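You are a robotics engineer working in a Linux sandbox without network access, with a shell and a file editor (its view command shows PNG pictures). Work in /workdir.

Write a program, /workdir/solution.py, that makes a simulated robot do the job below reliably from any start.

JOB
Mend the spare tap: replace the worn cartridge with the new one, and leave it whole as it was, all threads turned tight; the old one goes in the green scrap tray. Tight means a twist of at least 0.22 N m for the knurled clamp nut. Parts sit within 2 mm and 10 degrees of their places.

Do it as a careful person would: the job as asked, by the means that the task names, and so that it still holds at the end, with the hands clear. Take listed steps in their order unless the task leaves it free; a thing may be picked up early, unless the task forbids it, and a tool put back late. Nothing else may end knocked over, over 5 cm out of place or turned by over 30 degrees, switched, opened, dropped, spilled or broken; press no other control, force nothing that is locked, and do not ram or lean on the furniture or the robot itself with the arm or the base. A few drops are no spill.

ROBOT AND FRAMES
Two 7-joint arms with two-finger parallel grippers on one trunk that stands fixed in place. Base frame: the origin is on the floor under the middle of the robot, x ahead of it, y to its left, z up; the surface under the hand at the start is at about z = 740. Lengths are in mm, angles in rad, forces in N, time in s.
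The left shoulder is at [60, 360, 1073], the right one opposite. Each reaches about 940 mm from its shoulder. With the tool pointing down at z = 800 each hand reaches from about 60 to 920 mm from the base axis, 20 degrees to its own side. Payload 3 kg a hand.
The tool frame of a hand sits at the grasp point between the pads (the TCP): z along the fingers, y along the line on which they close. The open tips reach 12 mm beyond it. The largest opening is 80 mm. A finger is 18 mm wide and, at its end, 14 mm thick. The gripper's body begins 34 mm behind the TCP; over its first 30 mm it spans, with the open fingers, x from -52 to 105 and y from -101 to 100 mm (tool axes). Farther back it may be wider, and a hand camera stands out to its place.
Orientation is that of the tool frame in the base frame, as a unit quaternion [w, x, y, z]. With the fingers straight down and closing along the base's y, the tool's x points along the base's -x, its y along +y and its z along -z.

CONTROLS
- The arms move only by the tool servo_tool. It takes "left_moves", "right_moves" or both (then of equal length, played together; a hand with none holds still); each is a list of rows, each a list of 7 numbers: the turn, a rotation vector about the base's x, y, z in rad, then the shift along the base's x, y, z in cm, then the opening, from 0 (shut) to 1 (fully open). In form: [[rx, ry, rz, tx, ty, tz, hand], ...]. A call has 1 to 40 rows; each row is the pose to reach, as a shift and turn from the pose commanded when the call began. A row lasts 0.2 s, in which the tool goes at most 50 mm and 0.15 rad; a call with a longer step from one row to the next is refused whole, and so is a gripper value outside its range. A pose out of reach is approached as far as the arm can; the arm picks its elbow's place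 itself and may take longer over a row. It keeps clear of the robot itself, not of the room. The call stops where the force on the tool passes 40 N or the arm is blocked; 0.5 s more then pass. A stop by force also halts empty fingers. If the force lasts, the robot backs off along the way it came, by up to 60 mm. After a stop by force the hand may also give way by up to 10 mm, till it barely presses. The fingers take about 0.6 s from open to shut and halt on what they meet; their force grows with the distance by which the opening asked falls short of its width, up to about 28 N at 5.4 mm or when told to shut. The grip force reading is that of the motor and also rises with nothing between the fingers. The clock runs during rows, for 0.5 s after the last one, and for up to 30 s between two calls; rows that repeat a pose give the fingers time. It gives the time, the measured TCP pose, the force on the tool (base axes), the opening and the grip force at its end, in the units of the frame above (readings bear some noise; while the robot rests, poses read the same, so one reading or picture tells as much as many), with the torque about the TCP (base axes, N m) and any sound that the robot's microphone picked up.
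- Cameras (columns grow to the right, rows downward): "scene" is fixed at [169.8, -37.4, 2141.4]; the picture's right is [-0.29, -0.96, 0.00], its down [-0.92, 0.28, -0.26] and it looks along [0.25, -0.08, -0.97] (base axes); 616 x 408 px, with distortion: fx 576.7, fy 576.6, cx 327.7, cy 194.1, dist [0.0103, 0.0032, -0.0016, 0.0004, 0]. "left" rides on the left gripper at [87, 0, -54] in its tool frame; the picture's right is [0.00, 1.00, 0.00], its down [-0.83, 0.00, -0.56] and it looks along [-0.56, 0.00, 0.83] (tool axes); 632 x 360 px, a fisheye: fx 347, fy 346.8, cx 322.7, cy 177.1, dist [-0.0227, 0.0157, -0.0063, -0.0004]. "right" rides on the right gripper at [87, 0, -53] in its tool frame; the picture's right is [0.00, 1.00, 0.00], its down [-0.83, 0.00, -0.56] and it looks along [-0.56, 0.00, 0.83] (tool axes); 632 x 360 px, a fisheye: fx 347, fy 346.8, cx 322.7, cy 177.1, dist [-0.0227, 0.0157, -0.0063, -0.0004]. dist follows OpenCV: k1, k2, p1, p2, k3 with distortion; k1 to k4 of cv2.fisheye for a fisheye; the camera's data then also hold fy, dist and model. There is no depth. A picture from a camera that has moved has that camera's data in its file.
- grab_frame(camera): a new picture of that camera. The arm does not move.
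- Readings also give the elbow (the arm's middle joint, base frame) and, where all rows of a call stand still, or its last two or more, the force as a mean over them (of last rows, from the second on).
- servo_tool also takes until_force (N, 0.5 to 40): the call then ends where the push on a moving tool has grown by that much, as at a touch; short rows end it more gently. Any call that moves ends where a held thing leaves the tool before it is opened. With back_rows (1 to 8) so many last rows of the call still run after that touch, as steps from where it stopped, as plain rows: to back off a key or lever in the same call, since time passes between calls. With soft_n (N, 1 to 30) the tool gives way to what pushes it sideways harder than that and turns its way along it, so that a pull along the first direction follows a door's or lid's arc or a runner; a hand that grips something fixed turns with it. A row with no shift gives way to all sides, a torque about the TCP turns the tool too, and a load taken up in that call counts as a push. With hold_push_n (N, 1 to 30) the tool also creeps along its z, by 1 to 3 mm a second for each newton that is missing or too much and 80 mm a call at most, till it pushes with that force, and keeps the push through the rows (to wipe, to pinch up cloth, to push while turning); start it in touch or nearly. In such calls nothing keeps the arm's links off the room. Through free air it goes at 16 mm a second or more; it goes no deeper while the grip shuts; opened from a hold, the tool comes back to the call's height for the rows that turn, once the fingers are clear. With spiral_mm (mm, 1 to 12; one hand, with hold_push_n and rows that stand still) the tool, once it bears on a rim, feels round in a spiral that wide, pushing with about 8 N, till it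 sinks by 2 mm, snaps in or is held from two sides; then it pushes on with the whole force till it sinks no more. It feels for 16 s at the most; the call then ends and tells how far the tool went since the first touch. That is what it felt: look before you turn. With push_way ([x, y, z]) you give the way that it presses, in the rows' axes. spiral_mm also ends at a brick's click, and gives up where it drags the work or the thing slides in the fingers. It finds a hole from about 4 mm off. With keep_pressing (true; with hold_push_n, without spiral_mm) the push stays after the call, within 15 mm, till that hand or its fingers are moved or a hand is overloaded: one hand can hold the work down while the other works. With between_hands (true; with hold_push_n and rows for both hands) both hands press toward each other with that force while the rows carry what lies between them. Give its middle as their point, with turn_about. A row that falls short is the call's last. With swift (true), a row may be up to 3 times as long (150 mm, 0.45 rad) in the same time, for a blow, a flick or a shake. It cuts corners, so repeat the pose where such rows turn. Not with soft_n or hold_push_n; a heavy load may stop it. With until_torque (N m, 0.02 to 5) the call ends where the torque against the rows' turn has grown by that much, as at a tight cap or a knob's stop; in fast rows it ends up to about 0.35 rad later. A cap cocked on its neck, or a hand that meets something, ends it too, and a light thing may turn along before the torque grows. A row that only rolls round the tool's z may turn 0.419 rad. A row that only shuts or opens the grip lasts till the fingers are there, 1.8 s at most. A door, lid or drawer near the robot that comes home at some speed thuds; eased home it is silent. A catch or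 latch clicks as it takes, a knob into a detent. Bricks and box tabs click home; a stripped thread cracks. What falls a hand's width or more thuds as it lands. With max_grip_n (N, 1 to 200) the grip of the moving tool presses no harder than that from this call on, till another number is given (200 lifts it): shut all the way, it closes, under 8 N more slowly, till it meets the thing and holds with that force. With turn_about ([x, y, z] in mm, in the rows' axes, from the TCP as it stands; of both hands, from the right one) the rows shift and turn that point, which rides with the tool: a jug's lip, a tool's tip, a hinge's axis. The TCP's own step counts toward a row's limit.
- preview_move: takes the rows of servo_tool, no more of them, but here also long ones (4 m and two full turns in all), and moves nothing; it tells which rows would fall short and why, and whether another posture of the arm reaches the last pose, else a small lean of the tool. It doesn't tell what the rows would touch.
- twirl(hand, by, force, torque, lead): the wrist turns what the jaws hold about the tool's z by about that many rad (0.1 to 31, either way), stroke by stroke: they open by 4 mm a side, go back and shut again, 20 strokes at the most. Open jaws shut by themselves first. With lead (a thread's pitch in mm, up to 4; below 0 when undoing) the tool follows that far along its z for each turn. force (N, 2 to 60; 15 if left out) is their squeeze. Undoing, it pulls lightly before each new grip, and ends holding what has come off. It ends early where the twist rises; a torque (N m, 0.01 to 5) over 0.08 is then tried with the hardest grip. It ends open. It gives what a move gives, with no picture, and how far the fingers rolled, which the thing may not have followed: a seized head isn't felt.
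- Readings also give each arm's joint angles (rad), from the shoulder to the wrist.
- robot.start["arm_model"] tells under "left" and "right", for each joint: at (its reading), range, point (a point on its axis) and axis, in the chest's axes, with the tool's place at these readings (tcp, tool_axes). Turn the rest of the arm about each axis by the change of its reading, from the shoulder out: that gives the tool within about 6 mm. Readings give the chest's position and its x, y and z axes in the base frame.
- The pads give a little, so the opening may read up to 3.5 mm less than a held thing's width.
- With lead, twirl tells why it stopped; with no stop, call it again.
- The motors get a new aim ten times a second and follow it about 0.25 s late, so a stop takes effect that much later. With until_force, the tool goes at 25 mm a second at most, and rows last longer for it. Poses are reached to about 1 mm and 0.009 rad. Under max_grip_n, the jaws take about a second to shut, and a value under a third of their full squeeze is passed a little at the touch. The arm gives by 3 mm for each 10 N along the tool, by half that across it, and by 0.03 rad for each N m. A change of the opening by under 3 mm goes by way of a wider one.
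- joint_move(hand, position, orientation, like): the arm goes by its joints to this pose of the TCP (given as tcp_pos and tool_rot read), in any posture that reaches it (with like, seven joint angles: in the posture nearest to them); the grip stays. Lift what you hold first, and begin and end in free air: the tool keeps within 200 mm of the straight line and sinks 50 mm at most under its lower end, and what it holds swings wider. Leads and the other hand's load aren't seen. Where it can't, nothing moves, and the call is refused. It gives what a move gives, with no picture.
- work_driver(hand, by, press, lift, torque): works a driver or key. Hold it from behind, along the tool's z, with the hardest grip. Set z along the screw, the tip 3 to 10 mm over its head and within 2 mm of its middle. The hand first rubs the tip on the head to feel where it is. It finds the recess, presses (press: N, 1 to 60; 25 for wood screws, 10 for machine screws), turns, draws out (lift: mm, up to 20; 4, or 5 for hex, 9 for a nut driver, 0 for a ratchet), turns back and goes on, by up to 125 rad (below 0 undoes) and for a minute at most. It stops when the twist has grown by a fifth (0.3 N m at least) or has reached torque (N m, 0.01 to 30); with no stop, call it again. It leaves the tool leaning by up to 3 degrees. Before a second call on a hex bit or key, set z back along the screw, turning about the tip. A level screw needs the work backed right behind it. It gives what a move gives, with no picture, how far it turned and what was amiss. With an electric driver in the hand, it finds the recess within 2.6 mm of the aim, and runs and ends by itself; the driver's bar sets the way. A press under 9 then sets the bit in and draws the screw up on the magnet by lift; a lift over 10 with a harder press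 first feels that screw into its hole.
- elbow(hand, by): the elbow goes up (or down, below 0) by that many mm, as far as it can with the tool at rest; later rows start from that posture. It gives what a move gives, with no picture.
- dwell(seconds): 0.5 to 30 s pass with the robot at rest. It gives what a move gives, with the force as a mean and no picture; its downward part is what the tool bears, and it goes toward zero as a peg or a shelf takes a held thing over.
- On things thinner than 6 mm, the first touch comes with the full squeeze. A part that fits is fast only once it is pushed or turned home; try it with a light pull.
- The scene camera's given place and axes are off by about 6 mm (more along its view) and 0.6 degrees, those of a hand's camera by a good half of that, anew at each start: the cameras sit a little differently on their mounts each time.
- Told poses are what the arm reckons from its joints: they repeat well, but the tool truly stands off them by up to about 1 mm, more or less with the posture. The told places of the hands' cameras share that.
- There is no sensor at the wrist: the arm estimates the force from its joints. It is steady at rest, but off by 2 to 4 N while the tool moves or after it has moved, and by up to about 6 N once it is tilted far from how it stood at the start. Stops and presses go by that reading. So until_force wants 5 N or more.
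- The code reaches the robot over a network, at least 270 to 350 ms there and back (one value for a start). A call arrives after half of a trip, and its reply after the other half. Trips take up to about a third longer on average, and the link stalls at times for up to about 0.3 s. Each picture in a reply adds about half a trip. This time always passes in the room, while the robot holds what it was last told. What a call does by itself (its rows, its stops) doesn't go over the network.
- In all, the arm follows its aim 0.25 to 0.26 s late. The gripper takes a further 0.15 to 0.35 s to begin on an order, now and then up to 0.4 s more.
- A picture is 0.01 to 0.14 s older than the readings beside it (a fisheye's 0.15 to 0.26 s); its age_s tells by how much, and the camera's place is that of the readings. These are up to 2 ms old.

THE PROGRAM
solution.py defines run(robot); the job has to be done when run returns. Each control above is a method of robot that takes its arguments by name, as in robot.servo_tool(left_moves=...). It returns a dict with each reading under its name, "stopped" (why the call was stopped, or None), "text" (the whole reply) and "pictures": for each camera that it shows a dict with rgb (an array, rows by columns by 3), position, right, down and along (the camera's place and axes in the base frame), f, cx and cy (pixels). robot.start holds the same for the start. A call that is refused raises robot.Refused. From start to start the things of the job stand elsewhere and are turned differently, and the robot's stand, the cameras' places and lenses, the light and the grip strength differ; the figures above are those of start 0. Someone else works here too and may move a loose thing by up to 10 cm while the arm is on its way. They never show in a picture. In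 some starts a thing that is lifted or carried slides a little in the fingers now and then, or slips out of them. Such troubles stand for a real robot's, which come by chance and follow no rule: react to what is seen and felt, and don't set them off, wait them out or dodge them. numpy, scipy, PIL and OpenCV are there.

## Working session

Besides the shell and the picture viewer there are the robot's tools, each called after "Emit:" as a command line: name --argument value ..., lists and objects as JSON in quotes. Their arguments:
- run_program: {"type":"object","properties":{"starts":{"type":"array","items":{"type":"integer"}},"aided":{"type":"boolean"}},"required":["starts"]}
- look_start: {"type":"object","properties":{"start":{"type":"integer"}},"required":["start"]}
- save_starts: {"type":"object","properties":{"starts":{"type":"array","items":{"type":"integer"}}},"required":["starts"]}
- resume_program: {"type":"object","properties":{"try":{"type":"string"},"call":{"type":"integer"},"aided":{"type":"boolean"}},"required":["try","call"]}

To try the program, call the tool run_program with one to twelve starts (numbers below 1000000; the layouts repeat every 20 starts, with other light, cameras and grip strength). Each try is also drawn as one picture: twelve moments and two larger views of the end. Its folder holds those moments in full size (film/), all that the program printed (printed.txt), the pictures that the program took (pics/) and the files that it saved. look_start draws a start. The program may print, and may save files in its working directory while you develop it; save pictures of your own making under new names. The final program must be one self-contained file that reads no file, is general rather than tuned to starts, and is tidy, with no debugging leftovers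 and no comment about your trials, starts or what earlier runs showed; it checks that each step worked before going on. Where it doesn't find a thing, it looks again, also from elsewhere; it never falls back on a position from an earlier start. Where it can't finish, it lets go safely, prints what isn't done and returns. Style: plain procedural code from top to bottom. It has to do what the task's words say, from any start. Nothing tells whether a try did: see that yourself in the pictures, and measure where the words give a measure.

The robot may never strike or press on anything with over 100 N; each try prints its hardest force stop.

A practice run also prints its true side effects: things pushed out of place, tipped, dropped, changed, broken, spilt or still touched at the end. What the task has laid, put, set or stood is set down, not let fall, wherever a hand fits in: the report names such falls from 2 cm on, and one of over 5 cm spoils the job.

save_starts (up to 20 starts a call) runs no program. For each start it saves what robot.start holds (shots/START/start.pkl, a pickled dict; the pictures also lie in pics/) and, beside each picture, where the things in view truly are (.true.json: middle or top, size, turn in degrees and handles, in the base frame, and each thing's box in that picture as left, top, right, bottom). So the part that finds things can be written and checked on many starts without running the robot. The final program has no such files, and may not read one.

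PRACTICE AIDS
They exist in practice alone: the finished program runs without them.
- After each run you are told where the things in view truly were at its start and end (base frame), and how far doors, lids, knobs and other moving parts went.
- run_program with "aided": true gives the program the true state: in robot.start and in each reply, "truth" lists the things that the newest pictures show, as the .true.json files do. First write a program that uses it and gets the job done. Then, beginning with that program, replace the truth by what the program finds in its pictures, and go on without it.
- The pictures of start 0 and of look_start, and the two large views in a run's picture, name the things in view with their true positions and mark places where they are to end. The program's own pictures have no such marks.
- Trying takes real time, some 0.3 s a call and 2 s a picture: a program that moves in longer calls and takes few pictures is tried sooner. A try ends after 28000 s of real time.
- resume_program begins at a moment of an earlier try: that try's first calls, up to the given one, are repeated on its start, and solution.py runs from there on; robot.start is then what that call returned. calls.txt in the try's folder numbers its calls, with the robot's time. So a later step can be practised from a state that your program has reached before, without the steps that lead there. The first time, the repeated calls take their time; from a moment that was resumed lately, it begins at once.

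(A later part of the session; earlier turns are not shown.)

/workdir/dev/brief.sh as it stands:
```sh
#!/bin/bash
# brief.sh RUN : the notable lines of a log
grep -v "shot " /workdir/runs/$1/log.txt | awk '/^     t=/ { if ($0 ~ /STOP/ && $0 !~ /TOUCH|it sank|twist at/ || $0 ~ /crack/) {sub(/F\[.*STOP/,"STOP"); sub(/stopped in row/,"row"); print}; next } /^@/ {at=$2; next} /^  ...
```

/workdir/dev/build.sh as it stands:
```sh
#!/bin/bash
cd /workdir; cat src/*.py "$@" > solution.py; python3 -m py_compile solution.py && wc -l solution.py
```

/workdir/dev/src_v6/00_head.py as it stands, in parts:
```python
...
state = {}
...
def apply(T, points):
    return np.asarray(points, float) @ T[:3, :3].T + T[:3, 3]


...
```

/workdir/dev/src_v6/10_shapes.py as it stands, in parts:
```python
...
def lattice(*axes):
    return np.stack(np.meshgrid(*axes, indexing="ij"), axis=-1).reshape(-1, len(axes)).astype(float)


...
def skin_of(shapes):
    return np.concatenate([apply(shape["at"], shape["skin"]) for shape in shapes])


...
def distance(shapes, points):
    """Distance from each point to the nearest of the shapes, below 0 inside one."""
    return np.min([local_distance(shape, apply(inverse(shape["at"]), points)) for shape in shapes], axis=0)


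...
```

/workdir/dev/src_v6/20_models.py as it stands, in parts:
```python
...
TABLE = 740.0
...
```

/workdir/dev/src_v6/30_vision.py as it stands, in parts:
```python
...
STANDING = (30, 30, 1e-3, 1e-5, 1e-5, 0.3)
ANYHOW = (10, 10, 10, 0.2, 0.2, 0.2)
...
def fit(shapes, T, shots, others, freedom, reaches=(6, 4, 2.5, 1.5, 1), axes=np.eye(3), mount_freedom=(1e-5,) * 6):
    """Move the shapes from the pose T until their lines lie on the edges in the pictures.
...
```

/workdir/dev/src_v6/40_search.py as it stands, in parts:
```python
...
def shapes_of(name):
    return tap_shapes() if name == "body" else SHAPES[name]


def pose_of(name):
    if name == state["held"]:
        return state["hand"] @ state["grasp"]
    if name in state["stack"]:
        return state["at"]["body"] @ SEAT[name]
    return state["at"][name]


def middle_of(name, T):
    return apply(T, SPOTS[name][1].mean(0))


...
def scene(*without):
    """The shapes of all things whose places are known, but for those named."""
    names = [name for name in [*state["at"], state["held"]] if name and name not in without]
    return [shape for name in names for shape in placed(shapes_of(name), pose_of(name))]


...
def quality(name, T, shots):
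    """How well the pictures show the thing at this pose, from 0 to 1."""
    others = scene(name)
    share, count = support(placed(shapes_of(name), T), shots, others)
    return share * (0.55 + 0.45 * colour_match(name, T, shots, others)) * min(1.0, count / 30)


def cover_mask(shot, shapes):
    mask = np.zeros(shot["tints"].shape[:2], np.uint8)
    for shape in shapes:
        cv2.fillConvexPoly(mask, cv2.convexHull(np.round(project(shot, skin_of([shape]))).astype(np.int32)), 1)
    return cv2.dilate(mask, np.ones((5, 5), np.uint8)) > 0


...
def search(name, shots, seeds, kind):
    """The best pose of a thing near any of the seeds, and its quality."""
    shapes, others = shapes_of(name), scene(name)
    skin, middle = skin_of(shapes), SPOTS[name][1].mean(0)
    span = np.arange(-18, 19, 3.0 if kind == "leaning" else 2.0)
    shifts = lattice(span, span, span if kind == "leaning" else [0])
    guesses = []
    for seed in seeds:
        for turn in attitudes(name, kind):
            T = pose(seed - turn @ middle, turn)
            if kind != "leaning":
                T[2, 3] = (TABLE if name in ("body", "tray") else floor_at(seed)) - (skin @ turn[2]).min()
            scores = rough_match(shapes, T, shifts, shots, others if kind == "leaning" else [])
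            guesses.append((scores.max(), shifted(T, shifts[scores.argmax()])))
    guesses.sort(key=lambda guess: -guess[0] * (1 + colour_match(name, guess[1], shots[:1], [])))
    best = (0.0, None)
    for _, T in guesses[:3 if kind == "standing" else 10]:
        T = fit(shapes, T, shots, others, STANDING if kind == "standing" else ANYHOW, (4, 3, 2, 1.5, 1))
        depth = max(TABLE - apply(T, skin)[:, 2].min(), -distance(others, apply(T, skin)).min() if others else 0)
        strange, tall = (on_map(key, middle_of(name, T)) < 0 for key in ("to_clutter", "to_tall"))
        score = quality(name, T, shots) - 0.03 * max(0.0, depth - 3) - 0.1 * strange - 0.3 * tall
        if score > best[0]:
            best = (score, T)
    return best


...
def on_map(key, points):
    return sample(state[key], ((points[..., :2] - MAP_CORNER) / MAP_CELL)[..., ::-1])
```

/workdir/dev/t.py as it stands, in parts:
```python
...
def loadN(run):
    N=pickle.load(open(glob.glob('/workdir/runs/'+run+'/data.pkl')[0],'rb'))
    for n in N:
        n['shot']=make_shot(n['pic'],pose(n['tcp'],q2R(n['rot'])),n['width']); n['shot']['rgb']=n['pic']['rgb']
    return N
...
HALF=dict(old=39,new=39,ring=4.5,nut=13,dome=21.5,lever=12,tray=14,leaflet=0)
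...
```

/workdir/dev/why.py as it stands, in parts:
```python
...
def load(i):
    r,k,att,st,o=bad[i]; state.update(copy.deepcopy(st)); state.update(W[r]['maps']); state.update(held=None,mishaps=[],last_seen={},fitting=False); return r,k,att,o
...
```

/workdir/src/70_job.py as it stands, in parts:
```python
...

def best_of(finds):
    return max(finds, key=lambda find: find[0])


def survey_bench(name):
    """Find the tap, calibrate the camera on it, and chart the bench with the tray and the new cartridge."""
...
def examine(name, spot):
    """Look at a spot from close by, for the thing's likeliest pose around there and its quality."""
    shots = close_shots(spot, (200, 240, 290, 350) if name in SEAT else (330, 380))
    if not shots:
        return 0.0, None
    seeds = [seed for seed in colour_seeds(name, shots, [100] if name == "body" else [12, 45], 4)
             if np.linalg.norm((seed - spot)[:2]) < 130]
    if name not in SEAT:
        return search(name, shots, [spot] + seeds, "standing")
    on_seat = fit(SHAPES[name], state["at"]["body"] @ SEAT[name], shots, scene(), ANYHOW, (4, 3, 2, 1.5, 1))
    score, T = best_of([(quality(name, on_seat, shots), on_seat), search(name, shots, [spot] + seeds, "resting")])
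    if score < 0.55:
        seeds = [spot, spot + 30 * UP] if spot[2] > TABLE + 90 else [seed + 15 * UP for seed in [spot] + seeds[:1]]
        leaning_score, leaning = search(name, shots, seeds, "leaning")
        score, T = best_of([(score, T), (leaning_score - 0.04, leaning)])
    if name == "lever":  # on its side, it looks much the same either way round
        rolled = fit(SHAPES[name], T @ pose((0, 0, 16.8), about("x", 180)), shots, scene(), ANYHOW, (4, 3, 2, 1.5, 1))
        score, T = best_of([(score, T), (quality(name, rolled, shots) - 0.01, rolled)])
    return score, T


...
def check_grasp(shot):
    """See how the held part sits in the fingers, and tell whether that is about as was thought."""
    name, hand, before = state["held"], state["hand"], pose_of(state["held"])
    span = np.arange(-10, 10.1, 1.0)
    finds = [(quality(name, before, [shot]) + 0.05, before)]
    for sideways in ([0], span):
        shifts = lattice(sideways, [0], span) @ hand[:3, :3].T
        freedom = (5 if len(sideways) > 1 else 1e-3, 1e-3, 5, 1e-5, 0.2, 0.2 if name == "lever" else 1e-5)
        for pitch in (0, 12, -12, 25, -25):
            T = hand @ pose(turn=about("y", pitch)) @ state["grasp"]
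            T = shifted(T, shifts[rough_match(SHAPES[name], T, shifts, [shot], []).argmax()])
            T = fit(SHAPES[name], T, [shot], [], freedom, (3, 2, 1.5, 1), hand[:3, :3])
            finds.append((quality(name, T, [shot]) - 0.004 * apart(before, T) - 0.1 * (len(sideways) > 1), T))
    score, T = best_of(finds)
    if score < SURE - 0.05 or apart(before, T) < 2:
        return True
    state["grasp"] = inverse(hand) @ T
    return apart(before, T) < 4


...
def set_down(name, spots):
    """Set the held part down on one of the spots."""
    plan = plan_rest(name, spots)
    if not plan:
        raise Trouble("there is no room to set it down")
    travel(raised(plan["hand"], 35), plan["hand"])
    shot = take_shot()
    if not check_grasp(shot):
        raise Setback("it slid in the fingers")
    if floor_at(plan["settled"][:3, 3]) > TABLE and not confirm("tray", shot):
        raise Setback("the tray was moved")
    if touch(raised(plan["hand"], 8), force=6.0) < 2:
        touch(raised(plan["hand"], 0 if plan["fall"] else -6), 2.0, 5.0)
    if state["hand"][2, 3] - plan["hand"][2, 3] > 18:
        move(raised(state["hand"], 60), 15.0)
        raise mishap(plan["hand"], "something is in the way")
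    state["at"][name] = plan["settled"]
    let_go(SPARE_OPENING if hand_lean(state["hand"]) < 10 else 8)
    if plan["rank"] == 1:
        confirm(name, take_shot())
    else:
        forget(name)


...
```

Emit:
run_program --starts '[216,210,208]' --aided true

```text
start 216: the program ran to its end; ended at 563 s after 269 calls; force stops 0; side effects: none; picture: runs/041_start216/film.png
truly, at the start (base frame, mm): new cartridge middle [634.0, -100.0, 779.0], turned 77.0 degrees; spare tap lever middle [476.0, -287.0, 902.0], turned -90.0 degrees; brass dome middle [510.0, -287.0, 869.0], turned -90.0 degrees; green scrap tray top [465.0, -122.0, 744.0], turned -90.0 degrees; blue jet middle [475.0, 58.0, 757.0], turned -90.0 degrees; blue jet middle [435.0, 58.0, 757.0], turned -90.0 degrees; white jet middle [475.0, 103.0, 757.0], turned -90.0 degrees; knurled hub nut middle [565.0, 28.0, 749.0], turned -90.0 degrees; white jet middle [435.0, 103.0, 757.0], turned -90.0 degrees; green scrap tray middle [465.0, -122.0, 754.0], turned -90.0 degrees; jet holder middle [455.0, 103.0, 747.0], turned -90.0 degrees; salt strainer middle [565.0, 98.0, 756.0], turned -90.0 degrees; white jet middle [475.0, 148.0, 757.0], turned -90.0 degrees; white jet middle [435.0, 148.0, 757.0], turned -90.0 degrees; salt cap middle [655.0, 78.0, 756.0], turned -90.0 degrees; spare tap body middle [510.0, -325.0, 808.0], turned -90.0 degrees
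truly, at the end (base frame, mm): new cartridge middle [510.0, -286.0, 868.0], turned 89.0 degrees; spare tap lever middle [476.0, -286.0, 902.0], turned -91.0 degrees; brass dome middle [510.0, -286.0, 869.0], turned -85.0 degrees; worn cartridge middle [465.0, -123.0, 783.0], turned -60.0 degrees; green scrap tray top [465.0, -122.0, 744.0], turned -90.0 degrees; green scrap tray middle [465.0, -122.0, 754.0], turned -90.0 degrees; spare tap body middle [510.0, -324.0, 808.0], turned -90.0 degrees; blue jet middle [475.0, 58.0, 757.0], turned -90.0 degrees; blue jet middle [435.0, 58.0, 757.0], turned -90.0 degrees; knurled hub nut middle [565.0, 28.0, 749.0], turned -90.0 degrees; tap leaflet middle [732.0, -354.0, 888.0], turned -104.0 degrees; white jet middle [475.0, 103.0, 757.0], turned -90.0 degrees; white jet middle [435.0, 103.0, 757.0], turned -90.0 degrees; jet holder middle [455.0, 103.0, 747.0], turned -90.0 degrees; salt strainer middle [565.0, 98.0, 756.0], turned -90.0 degrees; salt cap middle [655.0, 78.0, 756.0], turned -90.0 degrees
ring: it slid in the fingers
The clamp nut holds a twist of 0.44 N m.
The tap is mended.

start 210: the program ran to its end; ended at 645 s after 312 calls; force stops 0; side effects: none; picture: runs/041_start210/film.png
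truly, at the start (base frame, mm): new cartridge middle [602.0, -148.0, 779.0], turned 116.0 degrees; spare tap lever middle [426.0, -187.0, 902.0], turned -90.0 degrees; brass dome middle [460.0, -187.0, 869.0], turned -90.0 degrees; green scrap tray top [437.0, -18.0, 744.0], turned 2.0 degrees; spare tap body middle [460.0, -225.0, 808.0], turned -90.0 degrees; tap leaflet middle [729.0, -211.0, 888.0], turned -87.0 degrees; blue jet middle [385.0, 158.0, 757.0], turned -90.0 degrees; green scrap tray middle [437.0, -18.0, 754.0], turned 2.0 degrees; blue jet middle [425.0, 158.0, 757.0], turned -90.0 degrees
truly, at the end (base frame, mm): new cartridge middle [460.0, -186.0, 868.0], turned 91.0 degrees; spare tap lever middle [426.0, -187.0, 902.0], turned -89.0 degrees; brass dome middle [460.0, -187.0, 869.0], turned -85.0 degrees; worn cartridge middle [438.0, -6.0, 783.0], turned -5.0 degrees; green scrap tray top [437.0, -18.0, 744.0], turned 2.0 degrees; green scrap tray middle [437.0, -18.0, 754.0], turned 2.0 degrees; spare tap body middle [460.0, -225.0, 808.0], turned -90.0 degrees; tap leaflet middle [729.0, -211.0, 888.0], turned -87.0 degrees; knurled hub nut middle [515.0, 128.0, 749.0], turned -90.0 degrees; blue jet middle [425.0, 158.0, 757.0], turned -90.0 degrees; blue jet middle [385.0, 158.0, 757.0], turned -90.0 degrees; salt cap middle [605.0, 178.0, 756.0], turned -90.0 degrees; salt strainer middle [515.0, 198.0, 756.0], turned -90.0 degrees; white jet middle [425.0, 203.0, 757.0], turned -90.0 degrees; white jet middle [385.0, 203.0, 757.0], turned -90.0 degrees; jet holder middle [405.0, 203.0, 747.0], turned -90.0 degrees
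old: something is in the way
old: something is in the way
old: something is in the way
old: something is in the way
old: something is in the way
old: something is in the way
old: something is in the way
old: it slipped out of the fingers
The clamp nut holds a twist of 0.50 N m.
The tap is mended.

start 208: the program ran to its end; ended at 637 s after 313 calls; force stops 0; side effects: none; picture: runs/041_start208/film.png
truly, at the start (base frame, mm): new cartridge middle [559.0, 41.0, 779.0], turned -13.0 degrees; spare tap lever middle [426.0, -187.0, 902.0], turned -90.0 degrees; brass dome middle [460.0, -187.0, 869.0], turned -90.0 degrees; green scrap tray top [415.0, -22.0, 744.0], turned -90.0 degrees; spare tap body middle [460.0, -225.0, 808.0], turned -90.0 degrees; salt cap middle [605.0, 178.0, 756.0], turned -90.0 degrees; knurled hub nut middle [515.0, 128.0, 749.0], turned -90.0 degrees; tap leaflet middle [675.0, -239.0, 888.0], turned -79.0 degrees; salt strainer middle [515.0, 198.0, 756.0], turned -90.0 degrees; green scrap tray middle [415.0, -22.0, 754.0], turned -90.0 degrees; blue jet middle [425.0, 158.0, 757.0], turned -90.0 degrees; pump cover middle [605.0, 273.0, 757.0], turned -90.0 degrees; white jet middle [425.0, 203.0, 757.0], turned -90.0 degrees; blue jet middle [385.0, 158.0, 757.0], turned -90.0 degrees; pump impeller middle [515.0, 278.0, 754.0], turned -90.0 degrees; jet holder middle [405.0, 203.0, 747.0], turned -90.0 degrees
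truly, at the end (base frame, mm): new cartridge middle [459.0, -186.0, 868.0], turned 89.0 degrees; spare tap lever middle [425.0, -186.0, 902.0], turned -91.0 degrees; brass dome middle [459.0, -186.0, 869.0], turned -90.0 degrees; worn cartridge middle [417.0, -24.0, 783.0], turned -60.0 degrees; green scrap tray top [415.0, -22.0, 744.0], turned -90.0 degrees; green scrap tray middle [415.0, -22.0, 754.0], turned -90.0 degrees; spare tap body middle [459.0, -225.0, 808.0], turned -90.0 degrees; blue jet middle [425.0, 158.0, 757.0], turned -90.0 degrees; blue jet middle [385.0, 158.0, 757.0], turned -90.0 degrees; knurled hub nut middle [515.0, 128.0, 749.0], turned -90.0 degrees; tap leaflet middle [675.0, -239.0, 888.0], turned -79.0 degrees; white jet middle [425.0, 203.0, 757.0], turned -90.0 degrees; white jet middle [385.0, 203.0, 757.0], turned -90.0 degrees; jet holder middle [405.0, 203.0, 747.0], turned -90.0 degrees; salt strainer middle [515.0, 198.0, 756.0], turned -90.0 degrees; salt cap middle [605.0, 178.0, 756.0], turned -90.0 degrees
The clamp nut holds a twist of 0.40 N m.
lever: it slipped out of the fingers
lever: it had fallen over
lever: it had fallen over
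The tap is mended.
```

```bash
cd /workdir; dev/build.sh; for s in 216 210 208; do echo "== $s"; dev/brief.sh 041_start$s 150; done
```

```text
1780 solution.py
== 216
 check_grasp ring False q=0.61 c=[ 509.6 -286.7 923.7] yaw 0.3 tilt 0.1 TRUE ring(c=[511, -286, 923] yaw -90 tilt 0) 
 !! put_on ring it slid in the fingers (@142)
== 210
 !! set_down old something is in the way (@112)
 !! set_down old something is in the way (@124)
 !! set_down old something is in the way (@130)
 !! set_down old something is in the way (@137)
 !! set_down old something is in the way (@143)
 !! set_down old something is in the way (@152)
 !! set_down old something is in the way (@159)
 t=337 [436.5 -6.7 898. ] y88 t0 STOP row 14: the held thing left the tool 
 !! set_down old it slipped out of the fingers (@165)
 examine old 0.45 q=0.45 c=[438. -5.8 783. ] yaw 1.5 tilt 0.9 TRUE old(c=[438, -6, 783] yaw -5 tilt 0) 4.6s
== 208
 !! pick lever it slipped out of the fingers (@246)
 examine lever 0.59 q=0.59 c=[ 484.6 -405.6 744.8] yaw -177.4 tilt 178.9 TRUE lever(c=[484, -405, 752] yaw -107 tilt 0) 3.8s
 examine lever 0.60 q=0.60 c=[ 476.5 -431.4 749.5] yaw -22.2 tilt 89.1 TRUE lever(c=[477, -431, 751] yaw -36 tilt 89) 2.6s
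 !! pick lever it had fallen over (@253)
 examine lever 0.62 q=0.62 c=[ 490.9 -403.4 751.2] yaw -25 tilt 0.9 TRUE lever(c=[491, -403, 752] yaw -115 tilt 0) 4.8s
 !! pick lever it had fallen over (@270)
```

```bash
cd /workdir; awk '/^# pick old/{f=1} f{print} /something is in the way/{n++; if(n==2) exit}' runs/041_start210/log.txt | sed 's/q\[.*el=-[0-9]*//; s/  */ /g; s/\.0//g' | cut -c1-200; awk '/^# pick old/{f=1} f&&/TOUCH|plan_rest/{print} /^# pick new/{exit}' runs/041_start210/log.txt | sed 's/q\[.*el=-[0-9]*//; s/  */ /g; s/\.0//g' | cut -c1-120 | tail -12
```

```text
# pick old
 plan_grasp old cost 3.5 hand [ 460. -186.1 896.7] y-0 lean 0 fall 0 0s
 t=223 [ 440.9 -405.9 941.5] y50 t0 F[0.2, 0.8, 1] Tz0.14 w24.2 g0 
 t=225 [ 459.8 -185.9 941.7] y-0 t0 F[0.3, -0.6, 0.8] Tz00 w24.2 g0 
 shot 22
 confirm body True q=0.52 c=[ 460.1 -223.9 807.7] yaw 0.3 tilt 0 TRUE body(c=[460, -225, 808] yaw -90 tilt 0) 
 t=229 [ 459.9 -186. 896.6] y0 t0 F[0.8, 0.4, -0.3] Tz0.16 w24.2 g0 
 t=230 [ 459.9 -186.2 896.5] y0 t1 F[0.5, -0.6, -1] Tz0.18 w9.6 g36 
 t=234 [ 459.9 -186.3 957.9] y0 t1 F[1, -0.7, -2.7] Tz0.10 w8.8 g36 
 shot 23
 check_grasp old True q=0.25 c=[ 457.1 -186.1 918.9] yaw 0.2 tilt 11.6 | grasp [-4.4 0. 77.3] yaw -0 tilt 168.9 was [-0. -0. 67.8] yaw -0.4 tilt 180 TRUE old(c=[460, -187, 912] yaw -90 tilt 1) 
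# set_down old
 plan_rest old cost 4.3 hand [438.3 -19.2 811.8] y30 lean 0 fall 0 0s
 t=237 [438.7 -18.7 958.1] y30 t0 F[-0.4, -1.3, -1.9] Tz02 w8.8 g36 
 t=239 [437.9 -19.6 846.7] y30 t0 F[0.6, 0.2, 0.6] Tz06 w8.8 g36 
 shot 24
 check_grasp old True q=0.23 c=[436.2 -20.7 811. ] yaw 30.1 tilt 0.8 | grasp [ 1.5 0. 74.6] yaw 0 tilt 179.2 was [-0. -0. 67.8] yaw -0.4 tilt 180 TRUE old(c=[438, -20, 797] yaw -60 tilt 1) 
 confirm tray True q=0.54 c=[437.7 -18.9 754. ] yaw 92.2 tilt 0 TRUE tray(c=[437, -18, 754] yaw 2 tilt 0) 
 t=242 [438.1 -19.3 831.7] y30 t0 F[-0.9, 0.3, 1.2] Tz01 w8.8 g36 STOP stopped in row 3: TOUCH 
 t=243 [437.8 -19.2 891.8] y30 t0 F[-0.1, 0.4, -1.9] Tz-0.13 w8.8 g36 
 !! set_down old something is in the way
@ 124 scrap old
# set_down old
 plan_rest old cost 14.3 hand [437.8 -18.8 811.8] y190 lean 0 fall 0 0.1s
 t=245 [437.7 -18.9 897.4] y30 t0 F[0.6, 0.6, -2.9] Tz-01 w8.8 g36 
 t=250 [438.1 -19.1 898.1] y189 t0 F[0.5, -1.2, -1] Tz-01 w8.8 g36 
 t=251 [438.1 -19. 847. ] y190 t0 F[1.1, 0.3, -0.4] Tz09 w8.8 g36 
 shot 25
 check_grasp old True q=0.21 c=[441.7 -18.2 808.2] yaw -169.7 tilt 11.4 | grasp [-4. -0. 77.1] yaw -0 tilt 168.6 was [-0. -0. 67.8] yaw -0.4 tilt 180 TRUE old(c=[439, -18, 798] yaw 100 tilt 2) 
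 confirm tray True q=0.50 c=[436.5 -18.6 754. ] yaw 92 tilt 0 TRUE tray(c=[437, -18, 754] yaw 2 tilt 0) 
 t=254 [437.2 -19.2 831.4] y190 t0 F[1.1, -0.7, -1] Tz09 w8.8 g36 STOP stopped in row 3: TOUCH 
 t=256 [437.6 -19.2 891.7] y190 t0 F[1.2, 0.7, -1.1] Tz06 w8.8 g36 
 !! set_down old something is in the way
 t=254 [437.2 -19.2 831.4] y190 t0 F[1.1, -0.7, -1] Tz09 w8.8 g36 STOP stopped in row 3: TOUCH 
 plan_rest old cost 20.4 hand [426.1 -9. 811.8] y-50 lean 0 fall 0 0.2s
 t=270 [425.7 -8.2 831.2] y-50 t0 F[-0.9, 0.7, 0.3] Tz-02 w8.8 g36 STOP stopped in row 3: TOUCH 
 plan_rest old cost 19.7 hand [425.8 -28.6 811.8] y110 lean 0 fall 0 0.2s
 t=283 [426.1 -29. 831.1] y110 t0 F[-0.6, -0.9, 0.9] Tz0.22 w8.8 g36 STOP stopped in row 3: TOUCH 
 plan_rest old cost 21.7 hand [447.1 -27.5 811.8] y-70 lean 0 fall 0 0.3s
 t=303 [447.4 -26.6 831.1] y-70 t0 F[-0.1, 0.1, 1.7] Tz0.18 w8.8 g36 STOP stopped in row 3: TOUCH 
 plan_rest old cost 21 hand [446.7 -7.7 811.8] y130 lean 0 fall 0 0.3s
 t=318 [447.6 -7.7 831.1] y130 t0 F[0.8, -0.3, 1.6] Tz0.13 w8.8 g36 STOP stopped in row 3: TOUCH 
 plan_rest old cost 17.7 hand [448. -7.8 811.8] y-10 lean 0 fall 0 0.3s
 t=330 [448.3 -8. 831. ] y-10 t0 F[0.7, 1, 1.1] Tz09 w8.8 g36 STOP stopped in row 3: TOUCH 
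 plan_rest old cost 23.7 hand [428. -6.5 811.8] y170 lean 0 fall 0 0.4s
```

```bash
cd /workdir; cat > dev/g1.py <<'E'
exec(open('/workdir/dev/t.py').read())
from multiprocessing import Pool
def one(run):
    out=[]; N=loadN(run); state.update(pickle.load(open('/workdir/runs/'+run+'/maps.pkl','rb')))
    for i,n in enumerate(N):
        k=n['held']
        if not k or k not in n['truth'] or not n['tag'].endswith(k): continue
        state.update(pickle.loads(pickle.dumps(n['state'])))
        c=lambda T: apply(T,(-33.5,0,12) if k=='lever' else (0,0,HALF[k]))
        tr=np.array(n['truth'][k]['centre']); b=c(pose_of(k))-tr
        if np.linalg.norm(b)>40: continue
        r=check_grasp(n['shot']); a=c(pose_of(k))-tr
        out.append((run,i,k,r,b.round(1),a.round(1),round(quality(k,pose_of(k),[n['shot']]),2)))
    return out
if __name__=='__main__':
    runs=[r.split('/')[-2] for p in sys.argv[1:] for r in sorted(glob.glob('/workdir/runs/'+p+'/data.pkl'))]
    R=sum(Pool(6).map(one,runs),[])
    print(len(R),'checks; off by >3.5 before',sum(np.linalg.norm(r[4])>3.5 for r in R),'after',sum(np.linalg.norm(r[5])>3.5 for r in R))
    for r in R:
        if np.linalg.norm(r[5])>3.5 or np.linalg.norm(r[4])>3.5 or not r[3]: print(*r)
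E
nproc; OMP_NUM_THREADS=1 python3 dev/g1.py '038*' '041*' '034*' > dev/o1.txt; cat dev/o1.txt
python3 - <<'E'
def rep(old,new):
    global s
    assert old in s, old
    s=s.replace(old,new)
p='src/70_job.py'; s=open(p).read()
rep('''    span = np.arange(-10, 10.1, 1.0)
    finds = [(quality(name, before, [shot]) + 0.05, before)]
    for sideways in ([0], span):
        shifts = lattice(sideways, [0], span) @ hand[:3, :3].T
''','''    finds = [(quality(name, before, [shot]) + 0.05, before)]
    for sideways in ([0], range(-10, 11)):
        shifts = lattice(sideways, [0], range(-10, 22)) @ hand[:3, :3].T
''')
rep('''(quality(name, rolled, shots) - 0.01, rolled)''','''(credit(name, rolled, shots) - 0.01, rolled)''')
rep('''plan["hand"][2, 3] > 18:''','''plan["hand"][2, 3] > 22:''')
open(p,'w').write(s)
p='src/40_search.py'; s=open(p).read()
rep('''    best = (0.0, None)
    for _, T in guesses[:3 if kind == "standing" else 10]:
        T = fit(shapes, T, shots, others, STANDING if kind == "standing" else ANYHOW, (4, 3, 2, 1.5, 1))
        depth = max(TABLE - apply(T, skin)[:, 2].min(), -distance(others, apply(T, skin)).min() if others else 0)
        strange, tall = (on_map(key, middle_of(name, T)) < 0 for key in ("to_clutter", "to_tall"))
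        score = quality(name, T, shots) - 0.03 * max(0.0, depth - 3) - 0.1 * strange - 0.3 * tall
        if score > best[0]:
            best = (score, T)
    return best
''','''    fits = [fit(shapes, T, shots, others, STANDING if kind == "standing" else ANYHOW, (4, 3, 2, 1.5, 1))
            for _, T in guesses[:3 if kind == "standing" else 10]]
    return best_of([(0.0, None)] + [(credit(name, T, shots), T) for T in fits])
''')
rep('''def cover_mask(''','''def credit(name, T, shots):
    """A pose's quality, less where the thing would reach into the bench or others, or stand where strange things do."""
    skin, others = apply(T, skin_of(shapes_of(name))), scene(name)
    depth = max(TABLE - skin[:, 2].min(), -distance(others, skin).min() if others else 0)
    strange, tall = (on_map(key, middle_of(name, T)) < 0 for key in ("to_clutter", "to_tall"))
    return quality(name, T, shots) - 0.03 * max(0.0, depth - 3) - 0.1 * strange - 0.3 * tall


def best_of(finds):
    return max(finds, key=lambda find: find[0])


def cover_mask(''')
open(p,'w').write(s)
p='src/70_job.py'; s=open(p).read()
rep('''def best_of(finds):
    return max(finds, key=lambda find: find[0])


''','')
open(p,'w').write(s)
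E
OMP_NUM_THREADS=1 python3 dev/g1.py '038*' '041*' '034*' > dev/o2.txt; echo; cat dev/o2.txt
```

```text
2
332 checks; off by >3.5 before 13 after 12
038_start49 44 lever False [-1.  -0.4  0.7] [ 0.6  0.1 -2.4] 0.38
038_start50 23 old True [-1.2  0.3 13. ] [-1.2  0.3 13. ] 0.28
038_start50 24 old True [-0.8 -1.  17.3] [-0.8 -1.  17.3] 0.15
041_start210 23 old True [ 0.2  0.9 17.1] [ 0.2  0.9 17.1] 0.16
041_start210 24 old True [ 0.   0.4 20.9] [ 0.   0.4 20.9] 0.14
041_start210 25 old True [-0.9 -0.9 20.2] [-0.9 -0.9 20.2] 0.1
041_start210 26 old True [ 0.2 -0.3 19.6] [ 0.2 -0.3 19.6] 0.1
041_start210 27 old True [-0.2  0.3 19.7] [-0.2  0.3 19.7] 0.12
041_start210 28 old True [ 0.  -0.2 18.8] [ 0.  -0.2 18.8] 0.11
041_start210 29 old True [ 0.1  0.3 19.7] [ 0.1  0.3 19.7] 0.13
041_start210 30 old True [ 0.  -0.2 19.2] [ 0.  -0.2 19.2] 0.14
041_start216 32 ring False [-0.4 -0.2  4.4] [-0.4 -0.2 -0.2] 0.6
034_start43 44 dome True [-1.1  1.7  6.6] [-1.1  1.7  6.6] 0.11
034_start43 45 dome False [-2.7  0.6  6.9] [-2.   1.4  0.2] 0.41
034_start43 53 lever False [-1.7  1.1  0.2] [-0.   2.3 -2.7] 0.41

332 checks; off by >3.5 before 13 after 12
038_start49 44 lever False [-1.  -0.4  0.7] [ 0.6  0.1 -2.4] 0.38
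038_start50 23 old True [-1.2  0.3 13. ] [-1.2  0.3 13. ] 0.28
038_start50 24 old True [-0.8 -1.  17.3] [-0.8 -1.  17.3] 0.15
041_start210 23 old True [ 0.2  0.9 17.1] [ 0.2  0.9 17.1] 0.16
041_start210 24 old True [ 0.   0.4 20.9] [ 0.   0.4 20.9] 0.14
041_start210 25 old True [-0.9 -0.9 20.2] [-0.9 -0.9 20.2] 0.1
041_start210 26 old True [ 0.2 -0.3 19.6] [ 0.2 -0.3 19.6] 0.1
041_start210 27 old True [-0.2  0.3 19.7] [-0.2  0.3 19.7] 0.12
041_start210 28 old True [ 0.  -0.2 18.8] [ 0.  -0.2 18.8] 0.11
041_start210 29 old True [ 0.1  0.3 19.7] [ 0.1  0.3 19.7] 0.13
041_start210 30 old True [ 0.  -0.2 19.2] [ 0.  -0.2 19.2] 0.14
041_start216 32 ring False [-0.4 -0.2  4.4] [-0.4 -0.2 -0.2] 0.6
034_start43 44 dome True [-1.1  1.7  6.6] [-1.1  1.7  6.6] 0.11
034_start43 45 dome False [-2.7  0.6  6.9] [-2.   1.4  0.2] 0.41
034_start43 53 lever False [-1.7  1.1  0.2] [-0.   2.3 -2.7] 0.41
```

```bash
cd /workdir && ls && ls dev runs | head -120 && wc -l src/*.py solution.py
```

```text
__pycache__
dev
pics
runs
shots
solution.py
src
start0
dev:
a.png
a1.py
b.png
bad1.pkl
bad11.pkl
bad2.pkl
brief.sh
build.sh
bundle.pkl
bundle.py
c1.py
c2.py
c3.py
c4.py
c5.py
c6.py
c7.py
c8.py
c9.py
cam.py
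e1.py
e10.py
e11.py
e12.py
e2.py
e20.py
e21.py
e3.py
e4.py
e5.py
e6.py
e7.py
e8.py
e9.py
g1.py
hook.py
lib0.py
log.sh
mc.py
mc1.txt
mc2.txt
mont.py
mounts.pkl
o1.txt
o2.txt
s9.pkl
scenes0.png
scenes1.png
solution_035.py
solution_039.py
src_v1
src_v2
src_v3
src_v4
src_v5
src_v6
t.py
t1.py
t2.py
t3.py
t4.py
t5.py
t6.py
t7.py
t8.py
w0.pkl
w0_old.pkl
w1.pkl
w1_old.pkl
why.py
worlds.py
x_twist.py

runs:
002_start0
003_start0
004_start0
005_start0
006_start0
007_start0
008_start0
009_start0
010_start1
010_start16
010_start2
010_start3
011_start0
012_start20
012_start21
012_start22
012_start23
012_start24
012_start25
012_start26
012_start27
012_start28
012_start29
013_start20
014_start22
015_start22
016_start22
017_start22
018_start22
019_start1
019_start16
019_start3
019_start5
020_start1
021_start1
022_start1
022_start3
022_start5
023_start7
023_start8
024_start7
025_start7
026_start8
027_start10
027_start9
    99 src/00_head.py
   148 src/10_shapes.py
    57 src/20_models.py
   146 src/30_vision.py
   210 src/40_search.py
   175 src/50_arm.py
   369 src/60_plan.py
   577 src/70_job.py
  1780 solution.py
  3561 total
```

```bash
cd /workdir && cat src/00_head.py src/10_shapes.py src/20_models.py
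```

```text
"""Mend the spare tap with the right arm and its hand camera.

Every part is known by its shape and is found by fitting that shape to the edges in the
pictures. Lengths are in mm, and a pose is a 4 x 4 matrix in the base frame.
"""
import itertools

import cv2
import numpy as np
from scipy import ndimage
from scipy.spatial.transform import Rotation

UP = np.array([0.0, 0.0, 1.0])

# What the program knows as it goes:
#   robot, arm, chest            the robot, its right arm's model and its chest's pose
#   hand, width, joints, twist   the newest readings; opening is what the fingers are told
#   mount, wood                  corrections for the camera's seat and for the colour of the light
#   at, stack, last_seen         poses of loose things, names of the parts on the tap, last poses of missing things
#   held, grasp, fitting         the part in the hand, its pose there, and whether it can be put on like that
#   to_clutter, to_edge, to_tall charts of the distance to strange things, the bench's edge, the leaflet or a wall
#   turning_place                a place beside the tap above which the hand has room to turn
#   mishaps, bumped              hand poses better not repeated, and whether the last move ran into something
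state = {}


class Setback(Exception):
    """A step did not work, but another try may."""


class Trouble(Exception):
    """A step did not work and cannot be made good."""


# ---------------------------------------------------------------- poses

def pose(position=(0, 0, 0), turn=np.eye(3)):
    T = np.eye(4)
    T[:3, :3] = turn
    T[:3, 3] = position
    return T


def about(axis, degrees):
    return Rotation.from_euler(axis, degrees, degrees=True).as_matrix()


def rotation(vector):
    return Rotation.from_rotvec(vector).as_matrix()


def turn_between(A, B):
    """Rotation vector, in base axes, that takes the orientation of A to that of B."""
    return Rotation.from_matrix(B[:3, :3] @ A[:3, :3].T).as_rotvec()


def inverse(T):
    return pose(-T[:3, :3].T @ T[:3, 3], T[:3, :3].T)


def apply(T, points):
    return np.asarray(points, float) @ T[:3, :3].T + T[:3, 3]


def shifted(T, shift):
    return pose(T[:3, 3] + shift, T[:3, :3])


def unit(vectors):
    return vectors / (np.linalg.norm(vectors, axis=-1, keepdims=True) + 1e-9)


def yaw_of(T):
    return np.degrees(np.arctan2(T[1, 0] - T[0, 1], T[0, 0] + T[1, 1]))


def tilt_of(T):
    return np.degrees(np.arccos(np.clip(T[2, 2], -1, 1)))


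def apart(A, B):
    """How far two poses differ, in mm, with a degree counted as 0.4 mm."""
    return np.linalg.norm(A[:3, 3] - B[:3, 3]) + 0.4 * np.degrees(np.linalg.norm(turn_between(A, B)))


def apart_in_plan(A, B):
    return apart(shifted(A, (B[2, 3] - A[2, 3]) * UP), B)


def swing(start, end):
    """Shortest rotation that takes one direction to another."""
    axis = np.cross(start, end)
    return rotation(unit(axis) * np.arctan2(np.linalg.norm(axis), np.dot(start, end)))


def wrap(degrees, period=360.0):
    return (degrees + period / 2) % period - period / 2


# ---------------------------------------------------------------- shapes

CELL = 0.25


def lattice(*axes):
    return np.stack(np.meshgrid(*axes, indexing="ij"), axis=-1).reshape(-1, len(axes)).astype(float)


def circle(radius, height, spacing=9.0):
    angle = np.linspace(0, 2 * np.pi, max(12, int(2 * np.pi * radius / spacing)), endpoint=False)
    return np.c_[radius * np.cos(angle), radius * np.sin(angle), angle * 0 + height]


def turned(profile, at=np.eye(4), drawn=True, spacing=9.0):
    """A solid of revolution. Its profile lists radius, height and how the circle there shows:
    1 as a line, 0 only against the background, -1 never."""
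    corners = np.array(profile, float)
    radius, low, high = corners[:, 0].max(), corners[:, 1].min(), corners[:, 1].max()
    field = np.zeros((int((high - low + 4) / CELL), int((radius + 2) / CELL)), np.uint8)
    cv2.fillPoly(field, [np.round((corners[:, :2] - [0, low - 2]) / CELL).astype(np.int32)], 1)
    field = (ndimage.distance_transform_edt(1 - field) - ndimage.distance_transform_edt(field)) * CELL
    skin = [circle(*(start + share * (end - start)), spacing)
            for start, end in zip(corners[:, :2], np.roll(corners[:, :2], -1, axis=0)) if start[0] or end[0]
            for share in np.arange(0, 1, spacing / (np.linalg.norm(end - start) + 1e-6))]
    return dict(at=at, drawn=drawn, profile=corners, field=field, skin=np.concatenate(skin),
                low=np.array([-radius, -radius, low]), high=np.array([radius, radius, high]))


def block(low, high, at=np.eye(4), drawn=True, spacing=9.0):
    low, high = np.array(low, float), np.array(high, float)
    grid = lattice(*(np.linspace(a, b, int((b - a) / spacing) + 2) for a, b in zip(low, high)))
    return dict(at=at, drawn=drawn, low=low, high=high, skin=grid[((grid == low) | (grid == high)).any(1)])


def rod(start, end, radius, drawn=True):
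    way = np.subtract(end, start, dtype=float)
    length = np.linalg.norm(way)
    return turned([(0, 0, 0), (radius, 0, -1), (radius, length, -1), (0, length, 0)],
                  pose(start, swing(UP, way / length)), drawn)


def placed(shapes, T, drawn=True):
    return [dict(shape, at=T @ shape["at"], drawn=drawn and shape["drawn"]) for shape in shapes]


def skin_of(shapes):
    return np.concatenate([apply(shape["at"], shape["skin"]) for shape in shapes])


def local_distance(shape, points):
    if "field" not in shape:
        out = np.maximum(shape["low"] - points, points - shape["high"])
        return np.linalg.norm(np.maximum(out, 0), axis=-1) + np.minimum(out.max(-1), 0)
    field = shape["field"]
    column = np.hypot(points[..., 0], points[..., 1]) / CELL
    row = (points[..., 2] - shape["low"][2] + 2) / CELL
    near_column = np.minimum(column, field.shape[1] - 1)
    near_row = np.clip(row, 0, field.shape[0] - 1)
    inner = field[np.round(near_row).astype(int), np.round(near_column).astype(int)]
    beyond = np.hypot(column - near_column, row - near_row) * CELL
    return np.where(beyond > 0, np.hypot(inner, beyond), inner)


def distance(shapes, points):
    """Distance from each point to the nearest of the shapes, below 0 inside one."""
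    return np.min([local_distance(shape, apply(inverse(shape["at"]), points)) for shape in shapes], axis=0)


def hidden(shapes, points, eye):
    """Which of the points are covered by one of the shapes, seen from the eye."""
    covered = np.zeros(len(points), bool)
    for shape in shapes:
        back = inverse(shape["at"])
        start = apply(back, points)
        way = apply(back, eye) - start + 1e-9
        first, second = (shape["low"] + 0.3 - start) / way, (shape["high"] - 0.3 - start) / way
        enter = np.maximum(np.minimum(first, second).max(1), 0)
        leave = np.minimum(np.maximum(first, second).min(1), 1)
        hit = np.flatnonzero((enter < leave) & ~covered)
        if "field" in shape and len(hit):
            steps = enter[hit, None] + (leave - enter)[hit, None] * np.linspace(0, 1, 40)
            inside = local_distance(shape, start[hit, None] + steps[..., None] * way[hit, None])
            hit = hit[inside.min(1) < -0.55]
        covered[hit] = True
    return covered


def line_points(start, end, spacing):
    count = max(1, int(round(np.linalg.norm(end - start) / spacing)))
    share = (np.arange(count)[:, None] + 0.5) / count
    return start + share * (end - start), np.tile(unit(end - start), (count, 1))


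def turned_lines(shape, eye, spacing):
    profile = shape["profile"]
    sides = np.roll(profile[:, :2], -1, axis=0) - profile[:, :2]
    normals = unit(sides[:, ::-1] * [1, -1])
    eye_radius, eye_angle = np.hypot(eye[0], eye[1]), np.arctan2(eye[1], eye[0])
    lines = []
    for i, (radius, height, shows) in enumerate(profile):
        if radius > 0 and shows >= 0:
            count = max(8, int(2 * np.pi * radius / spacing))
            angle = (np.arange(count) + 0.5) * 2 * np.pi / count
            out = eye_radius * np.cos(angle - eye_angle) - radius
            before, after = (n[0] * out + n[1] * (eye[2] - height) > 0 for n in (normals[i - 1], normals[i]))
            angle = angle[(before | after) if shows else (before != after)]
            lines.append((np.c_[radius * np.cos(angle), radius * np.sin(angle), angle * 0 + height],
                          np.c_[-np.sin(angle), np.cos(angle), angle * 0]))
        if radius > 0 and normals[i, 0] > 0.05 and np.linalg.norm(sides[i]) > spacing / 2:
            cosine = (radius - normals[i, 1] * (eye[2] - height) / normals[i, 0]) / (eye_radius + 1e-9)
            for side in (-1, 1) if abs(cosine) < 1 else ():
                angle = eye_angle + side * np.arccos(cosine)
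                ends = [np.array([r * np.cos(angle), r * np.sin(angle), z])
                        for r, z in (profile[i, :2], profile[i, :2] + sides[i])]
                lines.append(line_points(*ends, spacing))
    return lines


def block_lines(shape, eye, spacing):
    bounds = np.array([shape["low"], shape["high"]])
    facing = np.array([eye < bounds[0], eye > bounds[1]])
    lines = []
    for along in range(3):
        a, b = (along + 1) % 3, (along + 2) % 3
        for i, j in ((0, 0), (0, 1), (1, 0), (1, 1)):
            if facing[i, a] or facing[j, b]:
                ends = bounds.copy()
                ends[:, a], ends[:, b] = bounds[i, a], bounds[j, b]
                length = bounds[1, along] - bounds[0, along]
                lines.append(line_points(*ends, max(spacing, length / 25)))
    return lines


def outline(shapes, eye, others, spacing):
    """Points on the lines that the shapes show to the eye, and the lines' directions there."""
    points, ways = [], []
    for shape in shapes:
        if shape["drawn"]:
            lines_of = turned_lines if "field" in shape else block_lines
            for spots, way in lines_of(shape, apply(inverse(shape["at"]), eye), spacing):
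                points.append(apply(shape["at"], spots))
                ways.append(way @ shape["at"][:3, :3].T)
    points, ways = np.concatenate(points), np.concatenate(ways)
    seen = ~hidden(shapes + others, points, eye)
    return points[seen], ways[seen]


# ---------------------------------------------------------------- the things of the job

TABLE = 740.0
SPOUT = [(0, -20, 64), (0, -50, 64), (0, -63, 70), (0, -80, 110), (0, -91, 121), (0, -114, 125), (0, -127, 118),
         (0, -134, 101), (0, -134, 82)]
CARTRIDGE = [turned([(0, 0, 0), (17.1, 0.2, 1), (17, 14, 1), (17.2, 33.5, 1), (11.9, 34, 1), (12.1, 47.2, 1),
                     (0, 48, 0)]),
             block((-5, -5, 48), (5, 5, 77.6))]
TRAY_SIDE = [block((51, -50, 1), (52.5, 50, 26), drawn=False), rod((53.2, -45, 27.7), (53.2, 45, 27.7), 0.1)]
SHAPES = {
    "body": [turned([(0, 33, 0), (31.4, 33, -1), (31.4, 35, 1), (23.9, 38.8, 1), (23.8, 92, -1), (28.3, 98, 0),
                     (28.9, 106.5, 1), (20.6, 110, -1), (20.3, 120, -1), (18.5, 119.3, 1), (18.1, 89, 0), (0, 89, 0)]),
             block((-64.7, -99.6, 6.3), (64.7, 69.6, 33.3)), block((-67, -102, 0.3), (67, 72, 6.3))]
    + [rod(start, end, 8.9) for start, end in zip(SPOUT, SPOUT[1:])],
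    "old": CARTRIDGE,
    "new": CARTRIDGE,
    "ring": [turned([(12.7, 0.3, 1), (17.1, 0.2, 1), (17.2, 8.6, 1), (12.7, 8.9, 1)])],
    "nut": [turned([(21.5, 0, 1), (24.7, 0.1, 1), (24.6, 25.3, 1), (12.5, 25.7, 1), (12.7, 22.2, 1), (21.5, 22, 0)])],
    "dome": [turned([(26, -0.1, 1), (28.8, -0.3, 1), (28.7, 30, 1), (23.2, 37.2, 0), (14.1, 43, 0), (8.7, 42.6, 1),
                     (9.2, 41, -1), (14, 41, -1), (26, 29, -1)])],
    "lever": [turned([(0, 0, 0), (12.8, -0.3, 1), (12.9, 18.6, 1), (8.2, 24, 0), (6.6, 24.1, 1), (0, 24.1, 0)]),
              turned([(0, 10, 0), (4.5, 10, -1), (4.5, 26, -1), (6.6, 27.6, 0), (6.3, 31, 1), (8.6, 66, 0), (6, 76, 1),
                      (3.5, 76, -1), (3.3, 80, 0), (0, 80, 0)], pose((0, 0, 8.4), about("y", -90)))],
    "tray": [block((-54, -54, 0), (54, 54, 4), drawn=False)]
    + [shape for angle in (0, 90, 180, 270) for shape in placed(TRAY_SIDE, pose(turn=about("z", angle)))],
}
SKINS = {name: skin_of(shapes) for name, shapes in SHAPES.items()}

# Where each part sits in the tap. A cartridge's groove runs along its y, like the rib that it sits on.
SEAT = {name: pose((0, 0, height), about("y", lean)) for name, height, lean in (
    ("old", 89, 0), ("new", 89, 0), ("ring", 123, 0), ("nut", 110, 0), ("dome", 107, 0), ("lever", 150.6, -3))}

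# Spots of known colour on each thing, and the colours' bounds: the logarithms of brightness, of
# red over green and of blue over green, each taken against the wood of the bench.
BARREL = [circle(17.2, 19), circle(17.2, 28), circle(12.1, 41)]
SPOTS = {name: (colour, np.concatenate(circles)) for name, colour, circles in (
    ("body", "brass", [circle(23.9, 52), circle(23.9, 75), circle(28.7, 102)]),
    ("old", "brown", BARREL),
    ("new", "blue", BARREL),
    ("ring", "red", [circle(15, 8.8), circle(15, 0.2), circle(17.2, 4.5)]),
    ("nut", "grey", [circle(16, 25.6), circle(21, 25.5), circle(24.7, 8), circle(24.7, 17), circle(16, 21.9)]),
    ("dome", "brass", [circle(28.8, 8), circle(28.7, 22), circle(26, 33.6), circle(18, 40.6), circle(26, 8)]),
    ("lever", "grey", [apply(SHAPES["lever"][1]["at"], circle(*place)) for place in ((7, 40), (7.7, 52), (8.5, 64))]),
    ("tray", "green", [circle(20, 4), circle(48, 4)]))}
COLOURS = {"wood": ((-1.2, -0.17, -0.06), (0.8, 0.07, 0.09)), "brass": ((-2.0, 0.05, -1.5), (0.5, 0.5, -0.15)),
           "brown": ((-2.2, -0.1, -0.2), (-0.9, 0.3, 0.2)), "blue": ((-2.5, -1.5, 0.5), (0.3, -0.12, 2.0)),
           "red": ((-2.8, 0.5, -0.05), (0.0, 2.0, 0.45)), "grey": ((-0.8, -0.25, 0.25), (0.8, -0.11, 0.42)),
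           "green": ((-2.0, -1.5, -0.15), (0.4, -0.38, 0.35))}

FINGER = [block((-9, 0, -10), (9, 14, 12), spacing=6), block((-11, 6, -34), (11, 26, -2))]


def finger_shapes(hand, width):
    return [shape for angle in (0, 180) for shape in
            placed(FINGER, hand @ pose(turn=about("z", angle)) @ pose((0, width / 2, 0)))]
```

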